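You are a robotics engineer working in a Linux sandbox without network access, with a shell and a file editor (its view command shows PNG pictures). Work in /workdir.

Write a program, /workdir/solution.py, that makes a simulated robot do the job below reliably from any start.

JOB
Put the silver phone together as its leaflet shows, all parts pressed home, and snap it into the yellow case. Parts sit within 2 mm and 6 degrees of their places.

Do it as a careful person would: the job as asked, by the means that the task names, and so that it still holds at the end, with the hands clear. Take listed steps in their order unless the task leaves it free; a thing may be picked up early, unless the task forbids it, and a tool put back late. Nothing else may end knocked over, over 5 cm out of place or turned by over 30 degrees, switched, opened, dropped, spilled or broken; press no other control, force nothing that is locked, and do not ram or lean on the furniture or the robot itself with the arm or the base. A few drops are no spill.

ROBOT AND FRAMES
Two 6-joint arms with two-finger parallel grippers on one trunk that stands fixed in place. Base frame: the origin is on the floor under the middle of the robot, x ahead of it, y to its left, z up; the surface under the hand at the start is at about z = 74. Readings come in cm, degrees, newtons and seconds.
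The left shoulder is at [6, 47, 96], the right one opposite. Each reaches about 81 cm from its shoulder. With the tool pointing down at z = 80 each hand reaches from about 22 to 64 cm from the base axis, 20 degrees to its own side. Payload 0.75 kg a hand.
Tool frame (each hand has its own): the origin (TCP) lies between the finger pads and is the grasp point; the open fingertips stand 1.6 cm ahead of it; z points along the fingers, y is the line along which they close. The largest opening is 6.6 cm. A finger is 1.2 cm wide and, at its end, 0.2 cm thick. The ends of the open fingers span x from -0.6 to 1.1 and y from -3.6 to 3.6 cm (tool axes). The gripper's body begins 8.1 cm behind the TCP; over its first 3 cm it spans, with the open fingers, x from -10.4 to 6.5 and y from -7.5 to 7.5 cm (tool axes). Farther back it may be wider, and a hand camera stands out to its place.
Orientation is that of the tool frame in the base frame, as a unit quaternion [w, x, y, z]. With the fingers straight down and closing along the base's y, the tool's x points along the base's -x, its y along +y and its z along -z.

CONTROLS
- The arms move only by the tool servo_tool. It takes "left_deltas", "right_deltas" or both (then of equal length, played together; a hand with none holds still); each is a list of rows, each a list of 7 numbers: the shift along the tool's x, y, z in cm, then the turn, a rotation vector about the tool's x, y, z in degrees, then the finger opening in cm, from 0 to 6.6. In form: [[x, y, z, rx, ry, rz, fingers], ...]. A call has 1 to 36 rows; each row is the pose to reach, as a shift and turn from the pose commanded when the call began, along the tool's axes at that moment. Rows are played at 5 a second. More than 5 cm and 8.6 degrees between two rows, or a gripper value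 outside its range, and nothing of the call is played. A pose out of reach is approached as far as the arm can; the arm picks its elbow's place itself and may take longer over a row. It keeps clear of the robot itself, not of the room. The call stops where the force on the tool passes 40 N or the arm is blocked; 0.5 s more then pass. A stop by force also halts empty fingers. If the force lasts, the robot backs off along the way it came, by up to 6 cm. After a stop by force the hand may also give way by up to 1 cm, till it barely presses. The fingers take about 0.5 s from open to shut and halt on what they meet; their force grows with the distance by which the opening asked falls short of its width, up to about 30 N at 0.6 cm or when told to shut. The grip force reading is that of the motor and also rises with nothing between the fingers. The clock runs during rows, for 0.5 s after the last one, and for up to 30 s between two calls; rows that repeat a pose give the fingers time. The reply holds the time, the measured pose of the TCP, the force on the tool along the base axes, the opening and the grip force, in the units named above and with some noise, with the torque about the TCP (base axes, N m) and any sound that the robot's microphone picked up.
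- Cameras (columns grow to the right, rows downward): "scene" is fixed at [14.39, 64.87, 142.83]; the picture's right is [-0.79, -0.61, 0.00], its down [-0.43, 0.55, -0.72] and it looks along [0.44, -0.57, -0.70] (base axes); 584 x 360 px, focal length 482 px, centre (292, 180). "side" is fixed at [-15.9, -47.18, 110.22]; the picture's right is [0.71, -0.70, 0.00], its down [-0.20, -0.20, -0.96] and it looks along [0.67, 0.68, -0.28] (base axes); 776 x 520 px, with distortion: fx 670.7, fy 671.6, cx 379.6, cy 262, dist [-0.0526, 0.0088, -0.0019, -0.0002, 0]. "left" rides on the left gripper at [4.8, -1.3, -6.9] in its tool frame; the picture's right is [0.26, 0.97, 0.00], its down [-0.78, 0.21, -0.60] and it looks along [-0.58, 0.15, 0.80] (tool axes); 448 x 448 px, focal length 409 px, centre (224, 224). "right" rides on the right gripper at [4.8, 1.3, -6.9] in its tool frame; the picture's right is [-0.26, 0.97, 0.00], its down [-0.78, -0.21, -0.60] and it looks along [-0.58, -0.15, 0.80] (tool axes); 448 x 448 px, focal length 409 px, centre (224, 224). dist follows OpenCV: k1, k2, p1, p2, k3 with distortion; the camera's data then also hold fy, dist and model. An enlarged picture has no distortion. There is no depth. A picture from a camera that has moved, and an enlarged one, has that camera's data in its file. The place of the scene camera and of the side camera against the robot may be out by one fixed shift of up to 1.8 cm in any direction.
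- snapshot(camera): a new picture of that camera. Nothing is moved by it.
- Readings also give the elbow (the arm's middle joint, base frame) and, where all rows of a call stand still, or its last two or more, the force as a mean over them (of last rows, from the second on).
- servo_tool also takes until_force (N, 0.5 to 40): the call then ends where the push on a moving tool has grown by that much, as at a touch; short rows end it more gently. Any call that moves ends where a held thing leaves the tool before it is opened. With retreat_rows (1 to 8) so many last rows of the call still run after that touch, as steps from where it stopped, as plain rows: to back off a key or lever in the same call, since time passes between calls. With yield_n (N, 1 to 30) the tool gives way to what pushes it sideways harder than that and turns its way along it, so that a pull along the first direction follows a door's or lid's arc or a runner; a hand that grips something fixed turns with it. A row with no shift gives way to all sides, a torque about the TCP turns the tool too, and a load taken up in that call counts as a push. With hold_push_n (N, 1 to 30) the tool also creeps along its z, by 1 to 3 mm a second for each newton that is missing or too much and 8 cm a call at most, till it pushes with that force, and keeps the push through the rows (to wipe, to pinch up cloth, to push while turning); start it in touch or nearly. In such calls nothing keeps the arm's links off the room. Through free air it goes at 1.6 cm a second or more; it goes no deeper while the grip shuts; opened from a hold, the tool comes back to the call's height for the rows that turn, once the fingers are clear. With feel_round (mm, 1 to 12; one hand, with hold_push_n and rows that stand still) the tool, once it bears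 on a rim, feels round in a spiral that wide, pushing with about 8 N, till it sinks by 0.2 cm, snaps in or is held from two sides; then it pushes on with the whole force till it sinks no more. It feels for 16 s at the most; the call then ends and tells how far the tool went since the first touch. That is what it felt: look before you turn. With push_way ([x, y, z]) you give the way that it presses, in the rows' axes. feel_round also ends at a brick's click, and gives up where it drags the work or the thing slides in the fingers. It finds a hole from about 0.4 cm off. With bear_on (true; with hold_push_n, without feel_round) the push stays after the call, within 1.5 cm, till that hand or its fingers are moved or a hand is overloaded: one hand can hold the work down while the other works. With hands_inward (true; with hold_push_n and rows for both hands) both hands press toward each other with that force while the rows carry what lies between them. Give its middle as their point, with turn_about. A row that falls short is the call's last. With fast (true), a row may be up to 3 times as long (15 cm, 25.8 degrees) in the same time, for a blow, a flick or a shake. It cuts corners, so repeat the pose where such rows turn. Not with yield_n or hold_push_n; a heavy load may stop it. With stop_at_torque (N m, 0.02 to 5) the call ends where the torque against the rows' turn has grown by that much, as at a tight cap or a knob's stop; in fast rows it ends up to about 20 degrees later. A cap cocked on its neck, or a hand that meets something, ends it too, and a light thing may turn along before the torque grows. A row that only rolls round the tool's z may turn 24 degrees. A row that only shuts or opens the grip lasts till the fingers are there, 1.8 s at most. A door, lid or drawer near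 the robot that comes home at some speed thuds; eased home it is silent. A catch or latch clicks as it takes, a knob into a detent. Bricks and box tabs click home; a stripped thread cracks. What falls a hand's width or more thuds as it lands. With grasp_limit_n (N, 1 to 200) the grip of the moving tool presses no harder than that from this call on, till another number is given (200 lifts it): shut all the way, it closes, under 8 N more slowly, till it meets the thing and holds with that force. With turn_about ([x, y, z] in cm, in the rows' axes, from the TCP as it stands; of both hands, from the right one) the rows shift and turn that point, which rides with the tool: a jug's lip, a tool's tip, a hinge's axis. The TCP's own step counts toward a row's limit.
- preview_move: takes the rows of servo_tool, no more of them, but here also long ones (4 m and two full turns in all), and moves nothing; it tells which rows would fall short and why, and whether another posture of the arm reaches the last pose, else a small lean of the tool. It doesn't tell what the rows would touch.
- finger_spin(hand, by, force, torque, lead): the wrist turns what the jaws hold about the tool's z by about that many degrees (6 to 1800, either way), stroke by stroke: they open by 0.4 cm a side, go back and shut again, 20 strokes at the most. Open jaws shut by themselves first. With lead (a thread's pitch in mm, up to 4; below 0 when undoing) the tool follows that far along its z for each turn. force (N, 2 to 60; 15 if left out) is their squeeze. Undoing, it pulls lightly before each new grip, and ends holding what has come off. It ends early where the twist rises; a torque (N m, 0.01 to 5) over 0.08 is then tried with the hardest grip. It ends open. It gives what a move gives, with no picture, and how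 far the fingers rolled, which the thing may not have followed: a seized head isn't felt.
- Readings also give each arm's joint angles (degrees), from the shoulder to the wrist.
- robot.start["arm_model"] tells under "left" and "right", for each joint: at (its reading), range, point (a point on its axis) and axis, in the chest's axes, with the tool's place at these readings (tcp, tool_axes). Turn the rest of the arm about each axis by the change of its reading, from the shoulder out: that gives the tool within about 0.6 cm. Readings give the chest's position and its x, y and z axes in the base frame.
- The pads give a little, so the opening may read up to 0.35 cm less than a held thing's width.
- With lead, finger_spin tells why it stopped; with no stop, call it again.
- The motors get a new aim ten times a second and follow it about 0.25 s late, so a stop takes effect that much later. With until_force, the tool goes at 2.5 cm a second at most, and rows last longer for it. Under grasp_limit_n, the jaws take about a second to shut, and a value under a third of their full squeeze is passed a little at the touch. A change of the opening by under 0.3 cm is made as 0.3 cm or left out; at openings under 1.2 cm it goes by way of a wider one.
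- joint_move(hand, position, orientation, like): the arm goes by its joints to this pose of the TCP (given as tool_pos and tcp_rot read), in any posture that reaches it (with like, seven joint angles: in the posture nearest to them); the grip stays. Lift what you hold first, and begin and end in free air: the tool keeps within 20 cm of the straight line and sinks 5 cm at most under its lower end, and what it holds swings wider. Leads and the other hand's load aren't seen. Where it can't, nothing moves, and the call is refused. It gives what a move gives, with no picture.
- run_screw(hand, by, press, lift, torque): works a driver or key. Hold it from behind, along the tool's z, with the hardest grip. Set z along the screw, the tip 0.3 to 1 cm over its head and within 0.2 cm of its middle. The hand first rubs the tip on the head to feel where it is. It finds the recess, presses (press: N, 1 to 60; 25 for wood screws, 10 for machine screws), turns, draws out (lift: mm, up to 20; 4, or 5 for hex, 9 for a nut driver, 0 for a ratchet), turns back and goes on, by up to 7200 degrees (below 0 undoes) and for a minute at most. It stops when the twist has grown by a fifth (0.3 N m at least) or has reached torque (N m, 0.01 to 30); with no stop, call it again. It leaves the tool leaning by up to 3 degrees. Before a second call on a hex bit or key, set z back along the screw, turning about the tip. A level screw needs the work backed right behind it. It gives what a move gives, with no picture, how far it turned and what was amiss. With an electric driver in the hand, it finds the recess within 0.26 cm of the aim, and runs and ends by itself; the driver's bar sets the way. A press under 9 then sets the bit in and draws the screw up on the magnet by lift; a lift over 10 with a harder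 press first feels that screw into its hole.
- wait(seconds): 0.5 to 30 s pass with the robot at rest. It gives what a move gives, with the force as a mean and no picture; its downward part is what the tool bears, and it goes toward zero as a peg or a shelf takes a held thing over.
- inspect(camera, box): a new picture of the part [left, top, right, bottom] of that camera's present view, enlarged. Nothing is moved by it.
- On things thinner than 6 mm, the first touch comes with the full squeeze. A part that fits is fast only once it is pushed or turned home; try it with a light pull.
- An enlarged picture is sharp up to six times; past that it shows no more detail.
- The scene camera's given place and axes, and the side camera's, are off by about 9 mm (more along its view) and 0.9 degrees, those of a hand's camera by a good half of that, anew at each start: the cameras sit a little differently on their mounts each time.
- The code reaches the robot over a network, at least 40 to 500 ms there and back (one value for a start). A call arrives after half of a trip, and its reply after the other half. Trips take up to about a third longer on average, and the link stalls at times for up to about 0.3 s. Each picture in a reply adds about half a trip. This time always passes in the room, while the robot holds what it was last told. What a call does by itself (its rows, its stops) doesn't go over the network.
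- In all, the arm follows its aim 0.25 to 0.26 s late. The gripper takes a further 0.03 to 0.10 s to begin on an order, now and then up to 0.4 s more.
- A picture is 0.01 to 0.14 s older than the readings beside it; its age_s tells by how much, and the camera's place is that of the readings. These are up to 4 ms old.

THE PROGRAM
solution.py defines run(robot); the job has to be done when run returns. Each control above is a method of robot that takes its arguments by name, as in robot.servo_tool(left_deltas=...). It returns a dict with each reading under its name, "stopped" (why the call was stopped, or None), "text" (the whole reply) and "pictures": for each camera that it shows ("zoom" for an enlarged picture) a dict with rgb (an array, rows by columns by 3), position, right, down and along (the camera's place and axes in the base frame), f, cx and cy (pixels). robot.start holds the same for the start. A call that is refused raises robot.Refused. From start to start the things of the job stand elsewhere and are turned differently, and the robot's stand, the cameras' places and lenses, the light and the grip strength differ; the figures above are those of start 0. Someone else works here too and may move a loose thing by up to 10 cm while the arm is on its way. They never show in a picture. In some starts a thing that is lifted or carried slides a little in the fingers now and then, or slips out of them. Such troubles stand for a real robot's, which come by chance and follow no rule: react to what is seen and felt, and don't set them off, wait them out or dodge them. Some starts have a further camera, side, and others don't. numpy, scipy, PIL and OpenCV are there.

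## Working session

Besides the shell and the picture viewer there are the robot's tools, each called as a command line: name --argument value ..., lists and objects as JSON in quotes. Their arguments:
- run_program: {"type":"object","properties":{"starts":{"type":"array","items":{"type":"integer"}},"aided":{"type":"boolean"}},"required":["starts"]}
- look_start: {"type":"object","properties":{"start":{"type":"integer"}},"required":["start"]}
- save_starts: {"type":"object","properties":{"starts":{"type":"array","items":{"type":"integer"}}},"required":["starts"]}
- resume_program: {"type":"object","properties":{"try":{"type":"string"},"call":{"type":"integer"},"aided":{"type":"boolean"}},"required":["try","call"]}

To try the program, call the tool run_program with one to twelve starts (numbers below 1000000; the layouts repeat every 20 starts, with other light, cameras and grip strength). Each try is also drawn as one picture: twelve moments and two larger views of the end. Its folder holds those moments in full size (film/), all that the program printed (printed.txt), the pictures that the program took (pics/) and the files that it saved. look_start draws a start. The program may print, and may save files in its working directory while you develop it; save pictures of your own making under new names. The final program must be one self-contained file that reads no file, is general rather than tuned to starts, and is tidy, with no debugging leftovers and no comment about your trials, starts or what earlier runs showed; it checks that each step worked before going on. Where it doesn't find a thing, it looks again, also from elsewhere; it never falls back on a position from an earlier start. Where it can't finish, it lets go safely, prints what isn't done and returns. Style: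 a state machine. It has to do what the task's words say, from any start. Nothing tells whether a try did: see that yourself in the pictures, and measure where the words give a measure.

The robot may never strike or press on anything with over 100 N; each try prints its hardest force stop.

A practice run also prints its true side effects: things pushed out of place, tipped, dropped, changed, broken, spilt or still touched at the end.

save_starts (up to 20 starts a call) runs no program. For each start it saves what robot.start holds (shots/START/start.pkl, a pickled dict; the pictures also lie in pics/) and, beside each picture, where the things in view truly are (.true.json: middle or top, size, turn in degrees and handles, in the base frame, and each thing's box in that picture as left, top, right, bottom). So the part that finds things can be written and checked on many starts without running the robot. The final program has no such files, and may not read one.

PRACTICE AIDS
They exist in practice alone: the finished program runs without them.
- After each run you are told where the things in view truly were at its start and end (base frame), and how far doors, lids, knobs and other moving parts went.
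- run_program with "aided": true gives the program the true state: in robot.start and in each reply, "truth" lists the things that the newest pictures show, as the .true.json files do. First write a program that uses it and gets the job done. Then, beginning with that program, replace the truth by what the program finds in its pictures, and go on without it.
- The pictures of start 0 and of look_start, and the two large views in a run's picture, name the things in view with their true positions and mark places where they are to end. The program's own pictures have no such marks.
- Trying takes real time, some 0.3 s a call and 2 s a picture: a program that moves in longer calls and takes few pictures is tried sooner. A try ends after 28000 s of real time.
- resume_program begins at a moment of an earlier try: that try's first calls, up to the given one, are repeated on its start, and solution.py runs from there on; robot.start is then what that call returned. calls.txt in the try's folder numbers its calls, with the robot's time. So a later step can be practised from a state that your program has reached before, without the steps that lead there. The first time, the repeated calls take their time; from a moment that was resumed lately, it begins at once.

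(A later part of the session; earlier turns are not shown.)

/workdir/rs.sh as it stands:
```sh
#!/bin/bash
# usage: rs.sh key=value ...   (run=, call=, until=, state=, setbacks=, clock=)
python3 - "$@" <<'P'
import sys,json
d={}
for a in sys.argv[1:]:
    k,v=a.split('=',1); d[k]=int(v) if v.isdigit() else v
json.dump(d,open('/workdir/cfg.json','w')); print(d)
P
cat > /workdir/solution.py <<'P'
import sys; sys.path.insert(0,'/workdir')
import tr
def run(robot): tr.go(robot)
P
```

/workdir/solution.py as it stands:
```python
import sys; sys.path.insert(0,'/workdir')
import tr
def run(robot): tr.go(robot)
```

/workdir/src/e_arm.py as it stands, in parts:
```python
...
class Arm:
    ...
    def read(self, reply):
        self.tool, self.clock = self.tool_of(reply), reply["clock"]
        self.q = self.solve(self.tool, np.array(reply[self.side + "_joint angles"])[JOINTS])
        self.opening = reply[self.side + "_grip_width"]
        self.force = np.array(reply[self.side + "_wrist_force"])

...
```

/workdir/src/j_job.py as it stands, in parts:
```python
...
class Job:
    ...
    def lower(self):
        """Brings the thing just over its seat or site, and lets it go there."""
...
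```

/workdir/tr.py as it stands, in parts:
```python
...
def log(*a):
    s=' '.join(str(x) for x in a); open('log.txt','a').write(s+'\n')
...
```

```bash
cd /workdir && cat src/b_vision.py src/c_fingers.py; cat t8.py; cat t9.py; cat ed.py vs.py
```

```text
# ---------------------------------------------------------------- outlines in pictures

# How the inside of an outline differs in colour from what lies round it.
CONTRAST = {
    "any": (0, 0, 0), "light": (.33, .33, .33), "dark": (-.33, -.33, -.33), "yellow": (.4, .4, -.8),
    "red": (.8, -.4, -.4), "warm": (.7, 0, -.7), "green": (-.9, 1.2, -.3), "blue": (-.7, 0, .7),
}
KEYS = list(CONTRAST)
WEIGHTS = np.array(list(CONTRAST.values()), np.float32)


def box(x, y, sx, sy, r=0.0):
    """Corners, anticlockwise, of a rectangle with rounded corners."""
    points = []
    for k, (a, b) in enumerate([(1, 1), (-1, 1), (-1, -1), (1, -1)]):
        for t in np.radians(90 * k + (np.linspace(0, 90, 7) if r > 0.3 else np.array([0, 90] if r else [0]))):
            points.append((x + a * (sx / 2 - r) + r * math.cos(t), y + b * (sy / 2 - r) + r * math.sin(t)))
    return np.array(points)


def disc(x, y, r):
    t = np.linspace(0, 2 * math.pi, 16, endpoint=False)
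    return np.c_[x + r * np.cos(t), y + r * np.sin(t)]


@dataclass
class Outline:
    """A closed edge at height z. A wall below it ends at 'foot'; seen from its open side, the edge shows there."""
    corners: np.ndarray
    z: float
    contrast: str
    foot: float = None
    hollow: bool = False
    tag: str = ""
    weight: float = 1.0


class Shape:
    """Points along a thing's outlines, and the blocks (low and high corner) of it that can hide them."""

    def __init__(self, outlines, spacing, blocks=(), counts=None):
        rows, self.tags, self.counts = [], [], []
        for o in outlines:
            for a, b in zip(o.corners, np.roll(o.corners, -1, axis=0)):
                length = norm(b - a)
                n = counts[len(self.counts)] if counts else int(length / spacing + 0.5) * (length > 0.17)
                self.counts.append(n)
                for k in range(n):
                    along = (b - a) / length
                    p = (a + b) / 2 + along * (k - (n - 1) / 2) * (length - min(0.1, length / 2)) / n
                    rows.append([*p, o.z, o.z if o.foot is None else o.foot, along[1], -along[0],
                                 -1 if o.hollow else 1, KEYS.index(o.contrast), o.weight])
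                    self.tags.append(o.tag)
        rows = np.array(rows)
        self.top, self.foot, self.side = rows[:, :3], rows[:, 3], rows[:, 6]
        self.out = np.c_[rows[:, 4:6], np.zeros(len(rows))]
        self.along = np.cross([0, 0, 1], self.out)
        self.key, self.weight = rows[:, 7].astype(int), rows[:, 8]
        self.tags = np.array(self.tags)
        self.blocks = np.array(blocks, float).reshape(-1, 2, 3)

    def seen_from(self, eye):
        """The edge points as they show from this place, and which of them are in plain view."""
        points = self.top.copy()
        facing = self.side * np.einsum("ij,ij->i", eye - points, self.out) > 0
        points[facing, 2] = self.foot[facing]
        return points, ~hidden(points, eye, self.blocks)


def hidden(points, eye, blocks):
    ray = eye - points
    ray[np.abs(ray) < 1e-9] = 1e-9
    gone = np.zeros(len(points), bool)
    for low, high in blocks:
        a, b = (low + 0.01 - points) / ray, (high - 0.01 - points) / ray
        gone |= np.maximum(np.minimum(a, b).max(1), 0) < np.maximum(a, b).min(1)
    return gone


class Picture:
    """A picture, the pixels that show the room rather than the hand, and its camera's given pose."""

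    def __init__(self, data):
        self.rgb = np.asarray(data["rgb"], np.float32)
        self.f, self.centre = data["f"], np.array([data["cx"], data["cy"]]) - 0.5
        axes = np.array([data["right"], data["down"], data["along"]]).T
        self.given = pose(data["position"], Rotation.from_matrix(axes).as_matrix())
        self.clear = np.ones(self.rgb.shape[:2], np.uint8)
        self.blurs = {}

    def project(self, points):
        return self.f * points[..., :2] / np.maximum(points[..., 2:], 0.3) + self.centre

    def blurred(self, level):
        if level not in self.blurs:
            self.blurs[level] = cv2.GaussianBlur(self.rgb, (0, 0), 0.6 * 2 ** level)
        return self.blurs[level]

    def shows(self, pixels, margin=2):
        h, w = self.clear.shape
        u, v = np.round(pixels).astype(int).T
        inside = (u >= margin) & (u < w - margin) & (v >= margin) & (v < h - margin)
        return inside & (self.clear[v.clip(0, h - 1), u.clip(0, w - 1)] > 0)

    def cover(self, points, grow=0):
        """Marks the hull of these points (camera axes) as hidden."""
        hull = cv2.convexHull(np.round(self.project(points)).clip(-2e4, 2e4).astype(np.int32))
        cv2.fillConvexPoly(self.clear, hull, 0)
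        if grow:
            cv2.polylines(self.clear, [hull], True, 0, int(2 * grow))


def find_edges(picture, points, along, out, key, reach):
    """Looks across each edge (camera axes), up to 'reach' cm or 2 px to both sides.

    Gives the pixels found, the directions across, the contrast there and the reach in pixels."""
    pixels = picture.project(points)
    way = picture.project(points + 0.01 * along) - pixels
    way /= np.linalg.norm(way, axis=1, keepdims=True) + 1e-12
    across = np.c_[way[:, 1], -way[:, 0]]
    across *= np.sign(np.einsum("ij,ij->i", across, picture.project(points + 0.01 * out) - pixels) + 1e-12)[:, None]
    span = max(2.0, reach * picture.f / np.median(points[:, 2]))
    level = max(0, round(math.log2(span / 5)))
    step = 0.5 * 2 ** level
    n = int(span / step) + 1
    offsets = np.arange(-n - 2, n + 3) * step
    profile = 0
    for side in (-2, 0, 2):
        grid = (pixels + side * step * way)[:, None] + offsets[None, :, None] * across[:, None]
        profile = profile + cv2.remap(picture.blurred(level), grid.astype(np.float32), None, cv2.INTER_CUBIC,
                                      borderMode=cv2.BORDER_REPLICATE) / 3
    change = (profile[:, :-2] - profile[:, 2:]) * 2.5
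    response = np.where((key == 0)[:, None], np.linalg.norm(change, axis=2) * 0.577,
                        np.einsum("ijk,ik->ij", change, WEIGHTS[key]))
    left, mid, right = response[:, :-2], response[:, 1:-1], response[:, 2:]
    peaks = np.where((mid > left) & (mid >= right) & (mid > 0), mid, 0)
    best = np.argmax(np.sqrt(peaks) * np.exp(-0.7 * (offsets[2:-2] / span) ** 2), axis=1)
    i = np.arange(len(points))
    a, b, c = left[i, best], mid[i, best], right[i, best]
    shift = offsets[2:-2][best] + step * np.clip(0.5 * (c - a) / np.maximum(2 * b - a - c, 1e-6), -0.5, 0.5)
    return pixels + shift[:, None] * across, across, peaks[i, best], span


@dataclass
class Fit:
    T: np.ndarray       # the thing in the camera's axes
    score: float        # share of the edges in view that were found where they belong
    seen: float         # share of the edges that are in view
    info: np.ndarray    # inverse covariance of a nudge of T, from the pictures alone
    pull: np.ndarray    # that matrix times the nudge that the pictures alone would ask for
    found: np.ndarray   # for each edge point: 1 found, 0 missing, nan out of view

    @property
    def merit(self):
        return self.score * min(1.0, 0.4 + self.seen)


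def edges_of(pictures, shape, T, reach, use=None):
    """For each picture: the shape's points in view, where their edges were found, and how sure that is."""
    points, visible = shape.seen_from(inv(T)[:3, 3])
    if use is not None:
        visible = visible & use
    inside = carry(T, points)
    for picture in pictures:
        i = np.flatnonzero(visible & picture.shows(picture.project(inside)) & (inside[:, 2] > 2))
        if len(i):
            pixels, across, contrast, span = find_edges(picture, inside[i], shape.along[i] @ T[:3, :3].T,
                                                        shape.out[i] @ T[:3, :3].T, shape.key[i], reach)
            sure = np.clip((contrast - 4) / 12, 0, 1) * picture.shows(pixels)
            yield picture, i, points[i], pixels, across, sure, span


def fit(pictures, shape, guess, spread, reaches=(0.3, 0.15, 0.07, 0.03, 0.015), use=None, start=None):
    """Lays the shape over pictures taken from one place. 'spread' tells how far the guess may be out."""
    T = (guess if start is None else start).copy()
    prior = np.diag(1 / np.square(spread))
    found = np.full(len(shape.top), np.nan)
    for reach in reaches:
        views = list(edges_of(pictures, shape, T, reach, use))
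        for round_ in range(5):
            info, pull = np.zeros((6, 6)), np.zeros(6)
            found[:] = np.nan
            for picture, i, points, pixels, across, sure, span in views:
                inside = carry(T, points)
                miss = np.einsum("ij,ij->i", pixels - picture.project(inside), across)
                slope = np.c_[across, -np.einsum("ij,ij->i", across, inside[:, :2]) / inside[:, 2]]
                slope = slope * (picture.f / inside[:, 2:]) @ T[:3, :3]
                J = np.c_[slope, np.radians(np.cross(points, slope))]
                scale = max(0.35, span * (0.5, 0.35, 0.25, 0.18, 0.18)[round_])
                w = shape.weight[i] * sure / (1 + (miss / scale) ** 2) ** 2 / (1.5 * scale) ** 2
                info += J.T @ (w[:, None] * J)
                pull += J.T @ (w * miss)
                near = np.abs(miss) < np.maximum(0.9, 0.02 * picture.f / inside[:, 2])
                found[i] = np.fmax(found[i], near * sure)
            step = np.linalg.solve(info + prior, pull + prior @ between(T, guess))
            T, pull = nudge(T, step), pull - info @ step
    shown = ~np.isnan(found)
    score = np.average(found[shown], weights=shape.weight[shown]) if shown.any() else 0.0
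    return Fit(T, float(score), float(shape.weight[shown].sum() / shape.weight.sum()), info, pull, found)


def from_above(picture, plane, half, cell):
    """The picture as a map of the x-y plane of 'plane' (camera axes), and which cells of it are in view."""
    n = 2 * int(half / cell) + 1
    K = np.array([[picture.f, 0, picture.centre[0]], [0, picture.f, picture.centre[1]], [0, 0, 1]])
    H = K @ plane[:3, [0, 1, 3]] @ np.array([[cell, 0, -(n // 2) * cell], [0, cell, -(n // 2) * cell], [0, 0, 1]])
    level = max(0, round(math.log2(0.7 * cell * picture.f / max(plane[2, 3], 8))))
    flags = cv2.INTER_LINEAR | cv2.WARP_INVERSE_MAP
    view = cv2.warpPerspective(picture.blurred(level), H, (n, n), flags=flags, borderMode=cv2.BORDER_REPLICATE)
    clear = cv2.warpPerspective(picture.clear * 255, H, (n, n), flags=flags) > 250
    v, u = np.mgrid[:n, :n]
    return view, clear & (H[2, 0] * u + H[2, 1] * v + H[2, 2] > 2)


def search(picture, shape, plane, half, yaws, cell, count=3, use=None):
    """Poses on 'plane' (camera axes), within 'half' cm of its origin, at which the shape's edges match best."""
    eye = inv(plane)[:3, 3]
    level = float(np.median(shape.top[:, 2]))
    pad = int((np.linalg.norm(shape.top[:, :2], axis=1).max() + 1) / cell) + 2
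    n = 2 * int(half / cell) + 1
    view, clear = from_above(picture, plane @ pose((0, 0, level)), (n // 2 + pad + 0.5) * cell, cell)
    clear = cv2.erode(clear.astype(np.uint8), np.ones((3, 3), np.uint8))
    gx, gy = cv2.Sobel(view, cv2.CV_32F, 1, 0) / 4, cv2.Sobel(view, cv2.CV_32F, 0, 1) / 4
    maps = {}

    def response(key, sector):
        sector %= 12 if key == 0 else 24
        if (key, sector) not in maps:
            c, s = math.cos(sector * math.pi / 12), math.sin(sector * math.pi / 12)
            if key == 0:
                size = np.sqrt((gx * gx + gy * gy).mean(2))
                part = np.sqrt(np.square(c * gx + s * gy).mean(2))
            else:
                x, y = gx @ WEIGHTS[key], gy @ WEIGHTS[key]
                size, part = np.hypot(x, y), np.maximum(-(c * x + s * y), 0)
            match = ((part / (size + 1e-3)) ** 8 * size / (size + 12) * clear).astype(np.float32)
            maps[key, sector] = 0.5 * (match + cv2.dilate(match, np.ones((3, 3), np.uint8))) + 0.15 * (1 - clear)
        return maps[key, sector]

    best, best_yaw = np.zeros((n, n), np.float32), np.zeros((n, n), np.float32)
    for yaw in yaws:
        turn = flat(0, 0, 0, yaw)
        points, visible = shape.seen_from(carry(inv(turn), eye))
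        i = np.flatnonzero(visible if use is None else visible & use)
        i = i[np.linspace(0, len(i) - 1, min(len(i), 130)).astype(int)]
        points, out = carry(turn, points[i]), shape.out[i] @ turn[:3, :3].T
        spots = points[:, :2] + (points[:, :2] - eye[:2]) * (points[:, 2:] - level) / (eye[2] - points[:, 2:])
        spots = np.round(spots / cell).astype(int).clip(-pad, pad) + pad
        sectors = np.round(np.arctan2(out[:, 1], out[:, 0]) * 12 / math.pi).astype(int)
        total = np.zeros((n, n), np.float32)
        for (u, v), key, sector, w in zip(spots, shape.key[i], sectors, shape.weight[i] / shape.weight[i].sum()):
            total += np.float32(w) * response(key, sector)[v:v + n, u:u + n]
        best_yaw[total > best] = yaw
        best = np.maximum(best, total)
    results = []
    for _ in range(count):
        v, u = np.unravel_index(np.argmax(best), best.shape)
        results.append((float(best[v, u]), plane @ flat((u - n // 2) * cell, (v - n // 2) * cell, 0, best_yaw[v, u])))
        cv2.circle(best, (int(u), int(v)), max(2, pad // 5), 0, -1)
    return results


# ---------------------------------------------------------------- the fingers as the hand's camera sees them

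TIP = pose((0.37, 0, 1.6))      # the hand's frame: the middle of the fingertips' ends, in the tool frame
TIP_HALF = 0.50                 # half a fingertip's width
TIP_THICK = 0.153
OUTER_EDGE = np.array([0.198, 0.4385, -1])      # ways in which a finger's long edges run back from its tip
FAR_EDGE = np.array([-0.344, 0.092, -1])


def finger_corners(opening):
    """Outer, inner and far corner of the tip of the finger on the +y side (hand axes)."""
    y = opening / 2
    return np.array([[TIP_HALF, y + TIP_THICK, 0.02], [TIP_HALF, y, 0], [-TIP_HALF, y, 0]])


class FingerEdges:
    """The edges of both open fingers, made to be fitted like a Shape."""

    def __init__(self, opening):
        outer, inner, far = finger_corners(opening)
        rows = []
        for a, b, out, n in [(outer, inner, (0, 0, 1), 3), (inner, far, (0, -1, 0.5), 10),
                             (outer, outer + 2.2 * OUTER_EDGE, (0, 1, 0), 20), (far, far + 2.2 * FAR_EDGE, (0, -1, 0), 20)]:
            for t in np.linspace(0.3, 0.7, n) if n == 3 else np.linspace(0.08, 0.92, n):
                rows += [np.array([a + t * (b - a), (b - a) / norm(b - a), out]) * (1, side, 1) for side in (1, -1)]
        self.top, self.along, self.out = np.array(rows).transpose(1, 0, 2)
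        self.key, self.weight = np.full(len(rows), KEYS.index("dark")), np.ones(len(rows))

    def seen_from(self, eye):
        inner_face = self.out[:, 1] * self.top[:, 1] < 0
        return self.top, ~inner_face | ((self.top[:, 1] - eye[1]) * np.sign(self.top[:, 1]) > 0.5)


def find_mount(picture, opening, given):
    """Where the hand's camera truly sits in the hand's frame, judged by the open fingers in its picture."""
    edges = FingerEdges(opening)
    points, out = carry(inv(given), edges.top), edges.out @ given[:3, :3]
    light = cv2.GaussianBlur(picture.rgb.max(2), (0, 0), 1.5)
    lateral = np.arange(-2.4, 2.41, 0.1)
    shifts = np.array(np.meshgrid(lateral, lateral, np.arange(-3.3, 3.31, 0.3))).reshape(3, -1).T
    score = np.zeros(len(shifts))
    for point, way in zip(points, out):
        pixels = [picture.project(point + shifts + side * way).astype(np.float32)[None] for side in (0.12, -0.12)]
        a, b = [np.hstack([cv2.remap(light, part, None, cv2.INTER_LINEAR, borderValue=-1e4)
                           for part in np.array_split(p, 4, axis=1)])[0] for p in pixels]
        score += np.where((a >= 0) & (b >= 0), np.clip((a - b) / (np.abs(a + b) + 20), -0.3, 0.3), 0.05)
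    guess = pose(shifts[np.argmax(score)]) @ inv(given)
    return fit([picture], edges, guess, (1, 1, 1, 0.7, 0.7, 0.7), (0.25, 0.15, 0.08, 0.04, 0.02))


def cover_fingers(picture, mount, opening):
    outer, inner, far = finger_corners(opening)
    y = opening / 2
    wedge = [outer, inner, far, outer + 5.3 * OUTER_EDGE, (1.6, y + 0.3, -5.3), far + 5.3 * FAR_EDGE]
    knuckle = [(x, y + dy, z) for x, dy, z in [(1.85, 0.45, -5.6), (1.6, 2.7, -5.1), (1.9, 0.45, -7.3), (1.9, 2.9, -7.3),
                                               (-2.4, 0.4, -5.3), (-2.6, 0.4, -7.5), (-2.6, 2.9, -7.5)]]
    for part in (wedge, knuckle):
        for side in (1, -1):
            picture.cover(carry(inv(mount), np.array(part) * (1, side, 1)), 2.5 + picture.f / 400)
# offline planning check on true layouts
from tr import *
def world(n):
    class R: start=pickle.load(open(f'/workdir/shots/{n}/start.pkl','rb')); Refused=KeyError
    job=Job(R); b=job.bench; TR=truth_of(n); by={t['name']:t for t in TR}
    for t in b.loose:
        if NAMES[t.key] in by: t.T=truthT(by[NAMES[t.key]]); t.lost=False; t.level=True
        else: print(n,'no truth',t.key)
    for bd,t in zip(b.boards,[t for t in TR if t['name']=='square parts board']): bd.T=flat(*t['centre'][:2],TABLE,t['yaw']); bd.lost=False
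    for t in b.parts:
        if not t.lost and t.T[2,3]>75.2: r=make_riser(t.size); r.T=flat(*t.T[:2,3],TABLE+BOARD_TOP,yaw_of(t.T)); r.lost=False; b.risers.append(r)
    b.area=cv2.convexHull(np.vstack([o.footprint() for o in b.lying()])).reshape(-1,2); b.usable=cells_in(b.area)|((GRID[...,0]>b.frame.T[0,3]-10)&(GRID[...,0]<b.area[:,0].max()+2)&(GRID[...,1]>b.area[:,1].min()-3)&(GRID[...,1]<b.area[:,1].max()+3)); return job
if __name__=='__main__':
  for n in map(int,sys.argv[1:]):
    job=world(n); b=job.bench; out=[]; t0=time.time()
    for _ in range(25):
        if not job.steps: break
        if job.steps[0].lost: job.steps.pop(0); continue
        try: Job.choose.plain(job)
        except Trouble as e: out.append('FAIL '+str(e)); break
        p=job.plan; st=f"{p.arm.stretch(p.thing.T@p.grasp.hand):.0f}>{p.arm.stretch(p.goal@p.grasp.hand):.0f}"
        out.append(f"{p.thing.key[:4]}:{p.arm.side[0]}{abs(p.grasp.lean) or ''} {st}"+('' if p.site is None else f'@({p.site[0,3]:.0f},{p.site[1,3]:.0f},{yaw_of(p.site):.0f})'))
        p.thing.T=p.goal
        if p.site is None: t=job.steps.pop(0); t.base.take_in(t); b.loose.remove(t); job.seat_brought=False
        else: job.seat_brought=p.thing is job.steps[0].base
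    print(n,' | '.join(out),f'{time.time()-t0:.0f}s')
from t8 import *
def top(b,name,extra=()):
    im=np.full((360,600,3),255,np.uint8); P=lambda p:np.c_[300-6*np.array(p)[:,1],450-6*np.array(p)[:,0]].astype(np.int32)
    for sy,c in((47,(255,0,0)),(-47,(0,0,255))):
        for r in (54,58): cv2.circle(im,tuple(P([[6,sy]])[0].tolist()),6*r,c,1)
    cv2.line(im,(0,450-6*26),(600,450-6*26),(150,150,150),1)
    for t in b.lying():
        c={'case':(200,170,0),'frame':(0,150,150),'battery':(220,0,0)}.get(t.key,(0,0,0)); cv2.polylines(im,[P(t.footprint())],True,c,1+(t.key in('case','frame','battery')))
        if t.key not in('riser','board'): cv2.putText(im,t.key[:3],tuple(P([t.T[:2,3]])[0].tolist()),0,.35,c,1)
    cv2.putText(im,name,(5,15),0,.6,(0,0,0),2); return im
if __name__=='__main__':
    ims=[top(world(int(n)).bench,n) for n in sys.argv[1:]]
    cv2.imwrite('v/a.png',np.vstack([np.hstack(ims[i:i+2]) for i in range(0,len(ims),2)])[:,:,::-1])
def sub(f,a,b,n=1):
    f='/workdir/src/'+f if '/' not in f else f
    s=open(f).read(); assert s.count(a)>=1,(f,a); open(f,'w').write(s.replace(a,b,n))
# stack sheets: python3 vs.py RUN pattern... -> v/a.jpg
import sys,glob,cv2,numpy as np
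run=sys.argv[1]; tiles=[]
for p in sys.argv[2:]:
    for f in sorted(glob.glob(f'/workdir/runs/{run}/s*{p}*.jpg')):
        im=cv2.imread(f)
        for y in range(0,im.shape[0],400):
            for x in range(0,im.shape[1],400):
                t=im[y:y+400,x:x+400]
                if t.mean()>3: tiles.append(np.pad(t,((0,400-t.shape[0]),(0,400-t.shape[1]),(0,0))))
tiles=tiles[-16:]; n=min(4,len(tiles)); tiles+=[tiles[0]*0]*(-len(tiles)%n)
cv2.imwrite('/workdir/v/a.jpg',np.vstack([np.hstack(tiles[i:i+n]) for i in range(0,len(tiles),n)]))
```

```bash
cd /workdir && cat > ls.py <<'E'
# short summary of run logs: python3 ls.py 040 [starts...]
import sys,glob,re
run=sys.argv[1]
for d in sorted(glob.glob(f'/workdir/runs/{run}_start*'),key=lambda s:int(s.split('start')[1])):
    n=d.split('start')[1]
    if len(sys.argv)>2 and n not in sys.argv[2:]: continue
    try: L=open(d+'/log.txt').read().split('\n')
    except OSError: print(n,'no log'); continue
    out=[]; st=''; t=0
    for l in L:
        m=re.match(r'\[(\d+)\] t=(\d+) (\w+) (\S+)',l)
        if m:
            st=f'{m[1]}:{m[3].lower()} {m[4]}'; t=m[2]
            if m[3]=='NEXT_STEP': out.append('+'+m[4][:4])
            if m[3]=='PRESS': out.append('p')
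        elif 'TROUBLE' in l: out.append(f'\n   !{st}:{l.split("TROUBLE")[1][:70]}\n  ')
        elif l.startswith('  plan') and 'site' in l: w=l.split(); out.append(f'mv({w[1]},{w[2][0]})')
        elif 'thud' in l or 'crack' in l: out.append('<'+l.strip()[:50]+'>')
    print(n,f't={t}',' '.join(out))
E
./rs.sh setbacks=3 clock=1500
```

```text
{'setbacks': 3, 'clock': 1500}
```

run_program --starts '[0,1,3,8,9,11]' --aided true

```text
start 0: the program ran to its end; ended at 170 s after 133 calls; force stops 0; side effects: sp board is still touched; picture: runs/040_start0/film.png
truly, at the start (base frame, cm): yellow phone case middle [48.8, 7.9, 74.4], turned -98.0 degrees; earpiece speaker middle [36.5, 33.9, 75.5], turned 19.0 degrees; square loudspeaker middle [46.5, -13.7, 75.5], turned -113.0 degrees; vibration motor middle [45.4, -19.1, 75.5], turned -21.0 degrees; silver phone frame middle [34.5, 6.3, 74.3], turned -106.0 degrees; green logic board middle [47.4, 26.4, 75.4], turned -71.0 degrees; steel shield lid middle [47.0, 32.1, 75.4], turned -57.0 degrees; camera module middle [45.0, 36.7, 75.5], turned -80.0 degrees; blue charging board middle [48.3, -6.1, 75.2], turned 94.0 degrees; slim red battery middle [46.9, -4.6, 74.6], turned -10.0 degrees; black touch screen middle [54.8, -15.3, 75.4], turned -104.0 degrees; square parts board middle [51.4, -14.6, 74.6], turned -101.0 degrees; square parts board middle [42.2, 30.0, 74.6], turned -71.0 degrees; smartphone leaflet middle [67.1, 22.0, 87.3], turned -97.0 degrees; blue silicone pad middle [42.0, -48.8, 75.4], turned -88.0 degrees
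truly, at the end (base frame, cm): yellow phone case middle [48.8, 7.9, 74.4], turned -98.0 degrees; earpiece speaker middle [36.5, 33.9, 75.5], turned 19.0 degrees; square loudspeaker middle [46.5, -13.7, 75.5], turned -113.0 degrees; vibration motor middle [45.4, -19.1, 75.5], turned -21.0 degrees; silver phone frame middle [33.0, 3.3, 74.3], turned -106.0 degrees; green logic board middle [33.8, 6.0, 78.2], turned -107.0 degrees; steel shield lid middle [47.0, 32.1, 75.4], turned -57.0 degrees; camera module middle [45.0, 36.7, 75.5], turned -80.0 degrees; blue charging board middle [48.3, -6.1, 75.2], turned 94.0 degrees; slim red battery middle [46.9, -4.6, 74.6], turned -10.0 degrees; black touch screen middle [54.8, -15.3, 75.4], turned -104.0 degrees; square parts board middle [42.2, 30.0, 74.6], turned -71.0 degrees; square parts board middle [51.4, -14.6, 74.6], turned -101.0 degrees; blue silicone pad middle [42.0, -48.8, 75.4], turned -88.0 degrees; smartphone leaflet middle [67.1, 22.0, 87.3], turned -97.0 degrees; open red phone middle [50.2, -48.8, 75.6], turned -93.0 degrees
[119] lower logic: Setback: the phone isn't where it was
[126] lower logic: Setback: the phone isn't where it was
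[133] lower logic: Setback: the phone isn't where it was
stopped by cfg
calls 133 pics 72 clock 170

start 1: the program ran to its end; ended at 264 s after 200 calls; force stops 1, the hardest at 40 N; side effects: none; picture: runs/040_start1/film.png
truly, at the start (base frame, cm): yellow phone case middle [51.6, -1.9, 74.4], turned 92.0 degrees; earpiece speaker middle [44.4, 30.2, 75.5], turned 2.0 degrees; square loudspeaker middle [30.2, -15.1, 75.5], turned -97.0 degrees; vibration motor middle [30.7, -20.5, 75.5], turned -5.0 degrees; silver phone frame middle [35.0, 9.3, 74.3], turned -96.0 degrees; green logic board middle [52.7, 20.0, 75.4], turned -88.0 degrees; steel shield lid middle [53.9, 25.5, 75.4], turned -74.0 degrees; camera module middle [53.4, 30.5, 75.5], turned -97.0 degrees; blue charging board middle [29.7, -9.6, 75.5], turned -77.0 degrees; slim red battery middle [33.7, 18.9, 74.6], turned -131.0 degrees; black touch screen middle [38.7, -14.3, 75.4], turned -88.0 degrees; square parts board middle [35.2, -14.6, 74.6], turned -85.0 degrees; square parts board middle [48.8, 24.8, 74.6], turned -88.0 degrees
truly, at the end (base frame, cm): yellow phone case middle [51.6, -1.9, 74.4], turned 92.0 degrees; earpiece speaker middle [44.4, 30.2, 75.5], turned 2.0 degrees; square loudspeaker middle [30.2, -15.1, 75.5], turned -97.0 degrees; vibration motor middle [30.7, -20.5, 75.5], turned -5.0 degrees; silver phone frame middle [31.0, 3.3, 74.3], turned -96.0 degrees; green logic board middle [31.3, 6.2, 74.3], turned -97.0 degrees; steel shield lid middle [53.4, 26.2, 75.4], turned -79.0 degrees; camera module middle [53.4, 30.5, 75.5], turned -97.0 degrees; blue charging board middle [29.7, -9.6, 75.5], turned -77.0 degrees; slim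 red battery middle [32.8, 24.2, 74.2], turned -131.0 degrees; black touch screen middle [38.7, -14.3, 75.4], turned -88.0 degrees; square parts board middle [48.7, 24.9, 74.6], turned -88.0 degrees; green plug middle [47.2, 52.1, 74.5], turned -90.0 degrees; smartphone leaflet middle [73.2, 6.3, 87.3], turned -83.0 degrees; green plug middle [47.2, 58.9, 74.5], turned -90.0 degrees; green lead middle [35.9, 55.5, 74.2]
Pressed home: logic board
[161] grasp shield: Setback: stopped in row 4 (left hand): the held thing left the tool; the commanded pose is now the measured one
[182] grasp shield: Setback: stopped in row 4 (left hand): the held thing left the tool; the commanded pose is now the measured one
[200] grasp shield: Setback: stopped in row 3 (left hand): the force on the tool passed its limit at 40 N (the readings are from after the stop); the commanded pose is now the measured one
stopped by cfg
calls 200 pics 76 clock 264

start 3: the program ran to its end; ended at 240 s after 184 calls; force stops 0; side effects: none; picture: runs/040_start3/film.png
truly, at the start (base frame, cm): yellow phone case middle [51.4, -5.6, 74.4], turned -43.0 degrees; earpiece speaker middle [33.5, 21.8, 75.5], turned 16.0 degrees; square loudspeaker middle [40.1, -29.4, 75.5], turned -98.0 degrees; vibration motor middle [40.5, -34.9, 75.5], turned -6.0 degrees; silver phone frame middle [37.8, -6.8, 74.3], turned -90.0 degrees; green logic board middle [44.1, 13.9, 75.4], turned -74.0 degrees; steel shield lid middle [44.0, 19.6, 75.4], turned -60.0 degrees; camera module middle [42.2, 24.3, 75.5], turned -83.0 degrees; blue charging board middle [39.7, -23.9, 75.5], turned -78.0 degrees; slim red battery middle [40.9, 8.8, 74.6], turned 12.0 degrees; black touch screen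 middle [48.6, -28.8, 75.4], turned -89.0 degrees; square parts board middle [39.1, 17.7, 74.6], turned -74.0 degrees; square parts board middle [45.1, -29.0, 74.6], turned -86.0 degrees; smartphone leaflet middle [73.3, -6.6, 87.3], turned -98.0 degrees; blue silicone pad middle [42.0, -63.8, 75.4], turned -88.0 degrees; green plug middle [47.2, 42.1, 74.5], turned -90.0 degrees
truly, at the end (base frame, cm): yellow phone case middle [51.4, -5.6, 74.4], turned -43.0 degrees; earpiece speaker middle [33.3, 21.9, 75.5], turned 17.0 degrees; square loudspeaker middle [40.1, -29.4, 75.5], turned -98.0 degrees; vibration motor middle [40.5, -34.9, 75.5], turned -6.0 degrees; silver phone frame middle [28.6, -1.6, 74.3], turned -90.0 degrees; green logic board middle [28.6, 1.3, 74.3], turned -90.0 degrees; steel shield lid middle [43.5, 20.0, 75.4], turned -59.0 degrees; camera module middle [41.9, 24.6, 75.5], turned -82.0 degrees; blue charging board middle [39.7, -23.9, 75.5], turned -78.0 degrees; slim red battery middle [40.8, 8.9, 74.6], turned 12.0 degrees; black touch screen middle [48.6, -28.8, 75.4], turned -89.0 degrees; square parts board middle [38.9, 17.9, 74.6], turned -73.0 degrees; green plug middle [47.2, 42.1, 74.5], turned -90.0 degrees; green lead middle [35.9, 45.5, 74.2]; green plug middle [47.2, 48.9, 74.5], turned -90.0 degrees; square parts board middle [45.1, -29.0, 74.6], turned -86.0 degrees
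Pressed home: logic board
[146] grasp shield: Setback: stopped in row 4 (left hand): the held thing left the tool; the commanded pose is now the measured one
[167] grasp shield: Setback: stopped in row 4 (left hand): the held thing left the tool; the commanded pose is now the measured one
[184] grasp shield: Setback: stopped in row 4 (left hand): the held thing left the tool; the commanded pose is now the measured one
stopped by cfg
calls 184 pics 68 clock 240

start 8: the program ran to its end; ended at 1078 s after 769 calls; force stops 0; side effects: sp case is still touched; sp frame is still touched; sp screen is still touched; picture: runs/040_start8/film.png
truly, at the start (base frame, cm): yellow phone case middle [54.5, -4.5, 74.4], turned -92.0 degrees; earpiece speaker middle [43.3, 24.4, 75.5], turned -16.0 degrees; square loudspeaker middle [44.0, -30.0, 75.5], turned -94.0 degrees; vibration motor middle [44.7, -35.4, 75.5], turned -2.0 degrees; silver phone frame middle [44.3, -3.4, 74.3], turned -77.0 degrees; green logic board middle [48.0, 12.1, 75.4], turned -106.0 degrees; steel shield lid middle [50.9, 17.0, 75.4], turned -92.0 degrees; camera module middle [51.9, 21.9, 75.5], turned -115.0 degrees; blue charging board middle [43.2, -24.5, 75.5], turned -74.0 degrees; slim red battery middle [47.6, -19.9, 74.6], turned 66.0 degrees; black touch screen middle [52.4, -28.8, 75.4], turned -85.0 degrees; square parts board middle [48.9, -29.3, 74.6], turned -82.0 degrees; square parts board middle [45.8, 18.0, 74.6], turned -106.0 degrees; smartphone leaflet middle [76.0, -2.9, 87.3], turned -71.0 degrees
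truly, at the end (base frame, cm): yellow phone case middle [38.8, -13.0, 74.5], turned -131.0 degrees; earpiece speaker middle [42.1, -7.8, 75.8], turned -135.0 degrees; square loudspeaker middle [36.8, -17.2, 75.3], turned 46.0 degrees; vibration motor middle [34.5, -14.9, 75.2], turned -134.0 degrees; silver phone frame middle [39.4, -12.4, 75.6], turned -134.0 degrees; green logic board middle [41.4, -10.3, 75.6], turned -134.0 degrees; steel shield lid middle [41.3, -10.3, 75.9], turned -134.0 degrees; camera module middle [43.9, -9.6, 75.8], turned -135.0 degrees; blue charging board middle [35.6, -16.0, 75.3], turned -133.0 degrees; slim red battery middle [38.5, -13.3, 75.5], turned -134.0 degrees; black touch screen middle [39.4, -12.4, 75.9], turned -136.0 degrees; square parts board middle [48.9, -29.3, 74.6], turned -82.0 degrees; square parts board middle [45.8, 18.0, 74.6], turned -106.0 degrees; green lead middle [40.9, 45.5, 74.2]; green plug middle [52.2, 42.1, 74.5], turned -90.0 degrees; smartphone leaflet middle [76.0, -2.9, 87.3], turned -71.0 degrees
Pressed home: logic board
Pressed home: shield lid
Pressed home: earpiece
Pressed home: camera module
Pressed home: charging board
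Pressed home: vibration motor
Pressed home: loudspeaker
Pressed home: battery
Pressed home: screen
[587] lower frame: Setback: the phone won't come to rest over its seat
[678] lower frame: Setback: the phone won't come to rest over its seat
[769] lower frame: Setback: the phone won't come to rest over its seat
stopped by cfg
calls 769 pics 161 clock 1078

start 9: the program ran to its end; ended at 0 s after 0 calls; force stops 0; side effects: none; picture: runs/040_start9/film.png
truly, at the start (base frame, cm): yellow phone case middle [48.3, -5.9, 74.4], turned -89.0 degrees; earpiece speaker middle [39.8, 19.7, 75.5], turned -5.0 degrees; square loudspeaker middle [40.3, -29.3, 75.5], turned -77.0 degrees; vibration motor middle [42.6, -34.3, 75.5], turned 15.0 degrees; silver phone frame middle [29.4, -6.4, 74.3], turned -80.0 degrees; green logic board middle [46.8, 8.5, 75.4], turned -95.0 degrees; steel shield lid middle [48.7, 13.9, 75.4], turned -81.0 degrees; camera module middle [48.8, 18.9, 75.5], turned -104.0 degrees; blue charging board middle [38.0, -24.3, 75.5], turned -57.0 degrees; slim red battery middle [55.4, 30.1, 74.2], turned 77.0 degrees; black touch screen middle [48.0, -25.7, 75.4], turned -68.0 degrees; square parts board middle [44.8, -27.2, 74.6], turned -65.0 degrees; square parts board middle [43.5, 13.8, 74.6], turned -95.0 degrees
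truly, at the end (base frame, cm): yellow phone case middle [48.3, -5.9, 74.4], turned -89.0 degrees; earpiece speaker middle [39.8, 19.7, 75.5], turned -5.0 degrees; square loudspeaker middle [40.3, -29.3, 75.5], turned -77.0 degrees; vibration motor middle [42.6, -34.3, 75.5], turned 15.0 degrees; silver phone frame middle [29.4, -6.4, 74.3], turned -80.0 degrees; green logic board middle [46.8, 8.5, 75.4], turned -95.0 degrees; steel shield lid middle [48.7, 13.9, 75.4], turned -81.0 degrees; camera module middle [48.8, 18.9, 75.5], turned -104.0 degrees; blue charging board middle [38.0, -24.3, 75.5], turned -57.0 degrees; slim red battery middle [55.4, 30.1, 74.2], turned 77.0 degrees; black touch screen middle [48.0, -25.7, 75.4], turned -68.0 degrees; square parts board middle [44.8, -27.2, 74.6], turned -65.0 degrees; square parts board middle [43.5, 13.8, 74.6], turned -95.0 degrees
Traceback (most recent call last):
  File "/workdir/tr.py", line 120, in go
    try: job.run(state)
         ~~~~~~~^^^^^^^
  File "/workdir/src/j_job.py", line 27, in run
    state = state()
  File "/workdir/tr.py", line 104, in g
    try: return f(self)
                ~^^^^^^
  File "/workdir/src/j_job.py", line 34, in survey
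    self.bench.survey()
    ~~~~~~~~~~~~~~~~~^^
  File "/workdir/src/h_bench.py", line 197, in survey
    self.park(arm)
    ~~~~~~~~~^^^^^
  File "/workdir/src/h_bench.py", line 70, in park
    self.rise(arm)
    ~~~~~~~~~^^^^^
  File "/workdir/src/h_bench.py", line 66, in rise
    arm.swing(raised(arm.hand, 2))
    ~~~~~~~~~^^^^^^^^^^^^^^^^^^^^^
  File "/workdir/src/e_arm.py", line 149, in swing
    self.aim = self.command(self.angles_for(hand))
               ~~~~~~~~~~~~^^^^^^^^^^^^^^^^^^^^^^^
  File "/workdir/src/e_arm.py", line 144, in command
    reach = (1, norm((carry(self.chain(q)[0], (0, 0, -20)) - self.shoulder)[:2]))
                            ~~~~~~~~~~^^^
  File "/workdir/src/e_arm.py", line 66, in chain
    for axis, pivot, angle in zip(self.axes, self.pivots, q - self.home):
                                                          ~~^~~~~~~~~~~
TypeError: unsupported operand type(s) for -: 'NoneType' and 'float'
calls 0 pics 0 clock 0

start 11: the program ran to its end; ended at 534 s after 346 calls; force stops 0; side effects: none; picture: runs/040_start11/film.png
truly, at the start (base frame, cm): yellow phone case middle [43.1, 6.1, 74.4], turned -88.0 degrees; earpiece speaker middle [32.0, 32.5, 75.5], turned -17.0 degrees; square loudspeaker middle [32.2, -12.0, 75.5], turned -105.0 degrees; vibration motor middle [31.9, -17.5, 75.5], turned -13.0 degrees; silver phone frame middle [29.1, 6.1, 74.3], turned -72.0 degrees; green logic board middle [36.6, 20.1, 75.4], turned -107.0 degrees; steel shield lid middle [39.5, 24.9, 75.4], turned -93.0 degrees; camera module middle [40.6, 29.8, 75.5], turned -116.0 degrees; blue charging board middle [32.5, -6.5, 75.5], turned -85.0 degrees; slim red battery middle [30.1, 6.3, 74.7], turned 0.0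 degrees; black touch screen middle [40.7, -12.4, 75.4], turned -96.0 degrees; square parts board middle [34.4, 26.0, 74.6], turned -107.0 degrees; square parts board middle [37.2, -12.2, 74.6], turned -93.0 degrees; smartphone leaflet middle [63.1, 2.2, 87.3], turned -100.0 degrees; green plug middle [42.2, 52.1, 74.5], turned -90.0 degrees
truly, at the end (base frame, cm): yellow phone case middle [43.1, 6.1, 74.4], turned -88.0 degrees; earpiece speaker middle [28.9, 11.1, 74.3], turned -91.0 degrees; square loudspeaker middle [32.2, -12.0, 75.5], turned -105.0 degrees; vibration motor middle [31.9, -17.5, 75.5], turned -13.0 degrees; silver phone frame middle [30.0, 5.9, 74.3], turned -91.0 degrees; green logic board middle [30.1, 8.8, 74.3], turned -90.0 degrees; steel shield lid middle [30.0, 8.8, 74.5], turned -89.0 degrees; camera module middle [31.4, 11.1, 74.3], turned -91.0 degrees; blue charging board middle [29.7, 0.7, 74.3], turned -91.0 degrees; slim red battery middle [47.9, 22.1, 74.2], turned 1.0 degrees; black touch screen middle [40.7, -12.4, 75.4], turned -96.0 degrees; square parts board middle [37.2, -12.2, 74.6], turned -93.0 degrees; square parts board middle [34.4, 26.0, 74.6], turned -107.0 degrees; green lead middle [30.9, 55.5, 74.2]; green plug middle [42.2, 52.1, 74.5], turned -90.0 degrees; smartphone leaflet middle [63.1, 2.2, 87.3], turned -100.0 degrees
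Pressed home: logic board
Pressed home: shield lid
Pressed home: earpiece
Pressed home: camera module
[273] grasp charger: Setback: stopped in row 4 (right hand): the held thing left the tool; the commanded pose is now the measured one
Pressed home: charging board
[321] grasp motor: Setback: the vibration motor isn't where it was
[336] grasp motor: Setback: the vibration motor isn't where it was
[346] grasp motor: Setback: the vibration motor isn't where it was
stopped by cfg
calls 346 pics 117 clock 533
```

```bash
cd /workdir; python3 ls.py 040; tail -32 runs/040_start0/log.txt | cut -c1-220; python3 vs.py 040_start0 lower_logic
```

```text
0 t=155 mv(frame,l) 
   !117:lower logic: the phone isn't where it was
   
   !119:lower logic: the phone isn't where it was
   
   !126:lower logic: the phone isn't where it was
  
1 t=249 mv(battery,l) mv(frame,l) p +logi 
   !147:grasp shield: stopped in row 4 (left hand): the held thing left the tool; the comma
   
   !168:grasp shield: stopped in row 4 (left hand): the held thing left the tool; the comma
   
   !189:grasp shield: stopped in row 3 (left hand): the force on the tool passed its limit 
  
3 t=224 mv(frame,r) p +logi 
   !135:grasp shield: stopped in row 4 (left hand): the held thing left the tool; the comma
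   
   !153:grasp shield: stopped in row 4 (left hand): the held thing left the tool; the comma
   
   !173:grasp shield: stopped in row 4 (left hand): the held thing left the tool; the comma
  
8 t=952 mv(frame,r) p +logi p +shie p +earp p +came p +char p +moto p +spea p +batt p +scre mv(case,r) 
   !497:lower frame: the phone won't come to rest over its seat
   
   !588:lower frame: the phone won't come to rest over its seat
   
   !679:lower frame: the phone won't come to rest over its seat
  
9 t=0 
11 t=524 mv(battery,l) mv(frame,l) p +logi p +shie p +earp p +came 
   !261:grasp charger: stopped in row 4 (right hand): the held thing left the tool; the comm
   p +char 
   !313:grasp motor: the vibration motor isn't where it was
   
   !326:grasp motor: the vibration motor isn't where it was
   
   !341:grasp motor: the vibration motor isn't where it was
  
  [82] see frame s0.97 v0.53 (34.46,6.51,74.04) yaw -106.6 tilt 0.2 moved [ 0.02 -0.06  0.02  0.15 -0.17 -0.07] true [34.5, 6.3] z[74.0, 74.6] yaw -106.0 tilt 0
  [84] see frame s0.97 v0.59 (34.45,6.48,74.02) yaw -106.7 tilt 0.2 moved [ 0.04 -0.    0.    0.09 -0.13 -0.03] true [34.5, 6.3] z[74.0, 74.6] yaw -106.0 tilt 0
  [85] ease 1 calls [ 0.01 -0.22  0.    0.14] -> [ 0.05 -0.02 -0.01 -0.04] 0.0038203631121120907
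  [88] ease 2 calls [ 0.03  0.01 -0.1  -0.03] -> [-0.05  0.03 -0.01  0.27] 0.0
  [89] follow frame s0.95 v0.58 [-0.02 -0.05 -0.01 -0.07  0.02 -0.02]
  [94] held s0.98 v0.56 moved [-0.03  0.    0.03  0.15 -0.08 -0.08] opening 5.81 (34.31,6.70,77.55) yaw -107.1 tilt 0.4 true [34.3, 6.5] z[77.5, 78.2] yaw -107.0 tilt 0
[94] t=109 LOWER logic
  [96] held s0.98 v0.56 moved [ 0.    0.   -0.   -0.01 -0.01  0.  ] opening 5.81 (32.93,3.56,77.79) yaw -106.5 tilt 0.2 true [33.0, 3.3] z[77.7, 78.4] yaw -106.0 tilt 0
  [98] ease 0 calls [ 0.11 -0.01 -0.07 -0.13] -> [ 0.11 -0.01 -0.07 -0.13] 0.0
  [103] see frame s0.99 v0.54 (32.91,3.51,74.03) yaw -106.7 tilt 0.1 moved [ 0.02 -0.09  0.03  0.07 -0.12 -0.08] true [33.0, 3.3] z[74.0, 74.6] yaw -106.0 tilt 0
[103] t=119 CHOOSE logic
  plan logic left turn 90 at [ 0.    0.   -0.08] lean 0 cost 0.45 seat cpu 0.1
[103] t=119 GRASP logic
  [106] see logic s0.95 v0.80 (47.41,26.63,75.17) yaw -71.7 tilt 0.0 moved [ 0.02 -0.12 -0.13  0.03 -0.02 -0.12] true [47.4, 26.4] z[75.3, 75.6] yaw -71.0 tilt 0
  [108] see logic s0.96 v0.85 (47.38,26.61,75.19) yaw -71.8 tilt 0.2 moved [ 0.01 -0.05 -0.09 -0.17 -0.08 -0.07] true [47.4, 26.4] z[75.3, 75.6] yaw -71.0 tilt 0
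  [108] ease 0 calls [-0.05  0.02 -0.14 -0.06] -> [-0.05  0.02 -0.14 -0.06] 0.0
  [111] ease 2 calls [ 0.09  0.09 -0.11 -0.37] -> [-0.06  0.04 -0.01  0.08] 0.0
  [112] follow logic s0.95 v0.88 [ 0.    0.01 -0.01  0.04 -0.11 -0.  ]
  [117] held s0.88 v0.78 moved [-0.    0.04  0.02 -0.04 -0.34  0.24] opening 2.14 (47.20,26.69,77.58) yaw -71.9 tilt 0.5 true [47.2, 26.5] z[77.6, 78.0] yaw -72.0 tilt 0
[117] t=138 LOWER logic
  measure failed frame [(1.0, 0.08), (0.99, 0.08), (0.99, 0.08)] true [33.0, 3.3] z[74.0, 74.6] yaw -106.0 tilt 0
  TROUBLE the phone isn't where it was
[119] t=141 BACK_OFF logic
[119] t=141 LOWER logic
  [123] see frame s0.92 v1.00 (32.98,3.27,73.96) yaw -106.6 tilt 0.1 moved [ 0.23  0.11 -0.05  0.02 -0.02  0.16] true [33.0, 3.3] z[74.0, 74.6] yaw -106.0 tilt 0
  measure failed frame [(1.0, 0.08), (1.0, 0.08), (1.0, 0.08)] true [33.0, 3.3] z[74.0, 74.6] yaw -106.0 tilt 0
  TROUBLE the phone isn't where it was
[126] t=155 BACK_OFF logic
[126] t=155 LOWER logic
  [130] see frame s0.92 v1.00 (32.98,3.26,73.97) yaw -106.6 tilt 0.1 moved [ 0.02  0.   -0.02  0.03 -0.03 -0.01] true [33.0, 3.3] z[74.0, 74.6] yaw -106.0 tilt 0
  measure failed frame [(1.0, 0.08), (1.0, 0.08), (0.97, 0.09)] true [33.0, 3.3] z[74.0, 74.6] yaw -106.0 tilt 0
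  TROUBLE the phone isn't where it was
```

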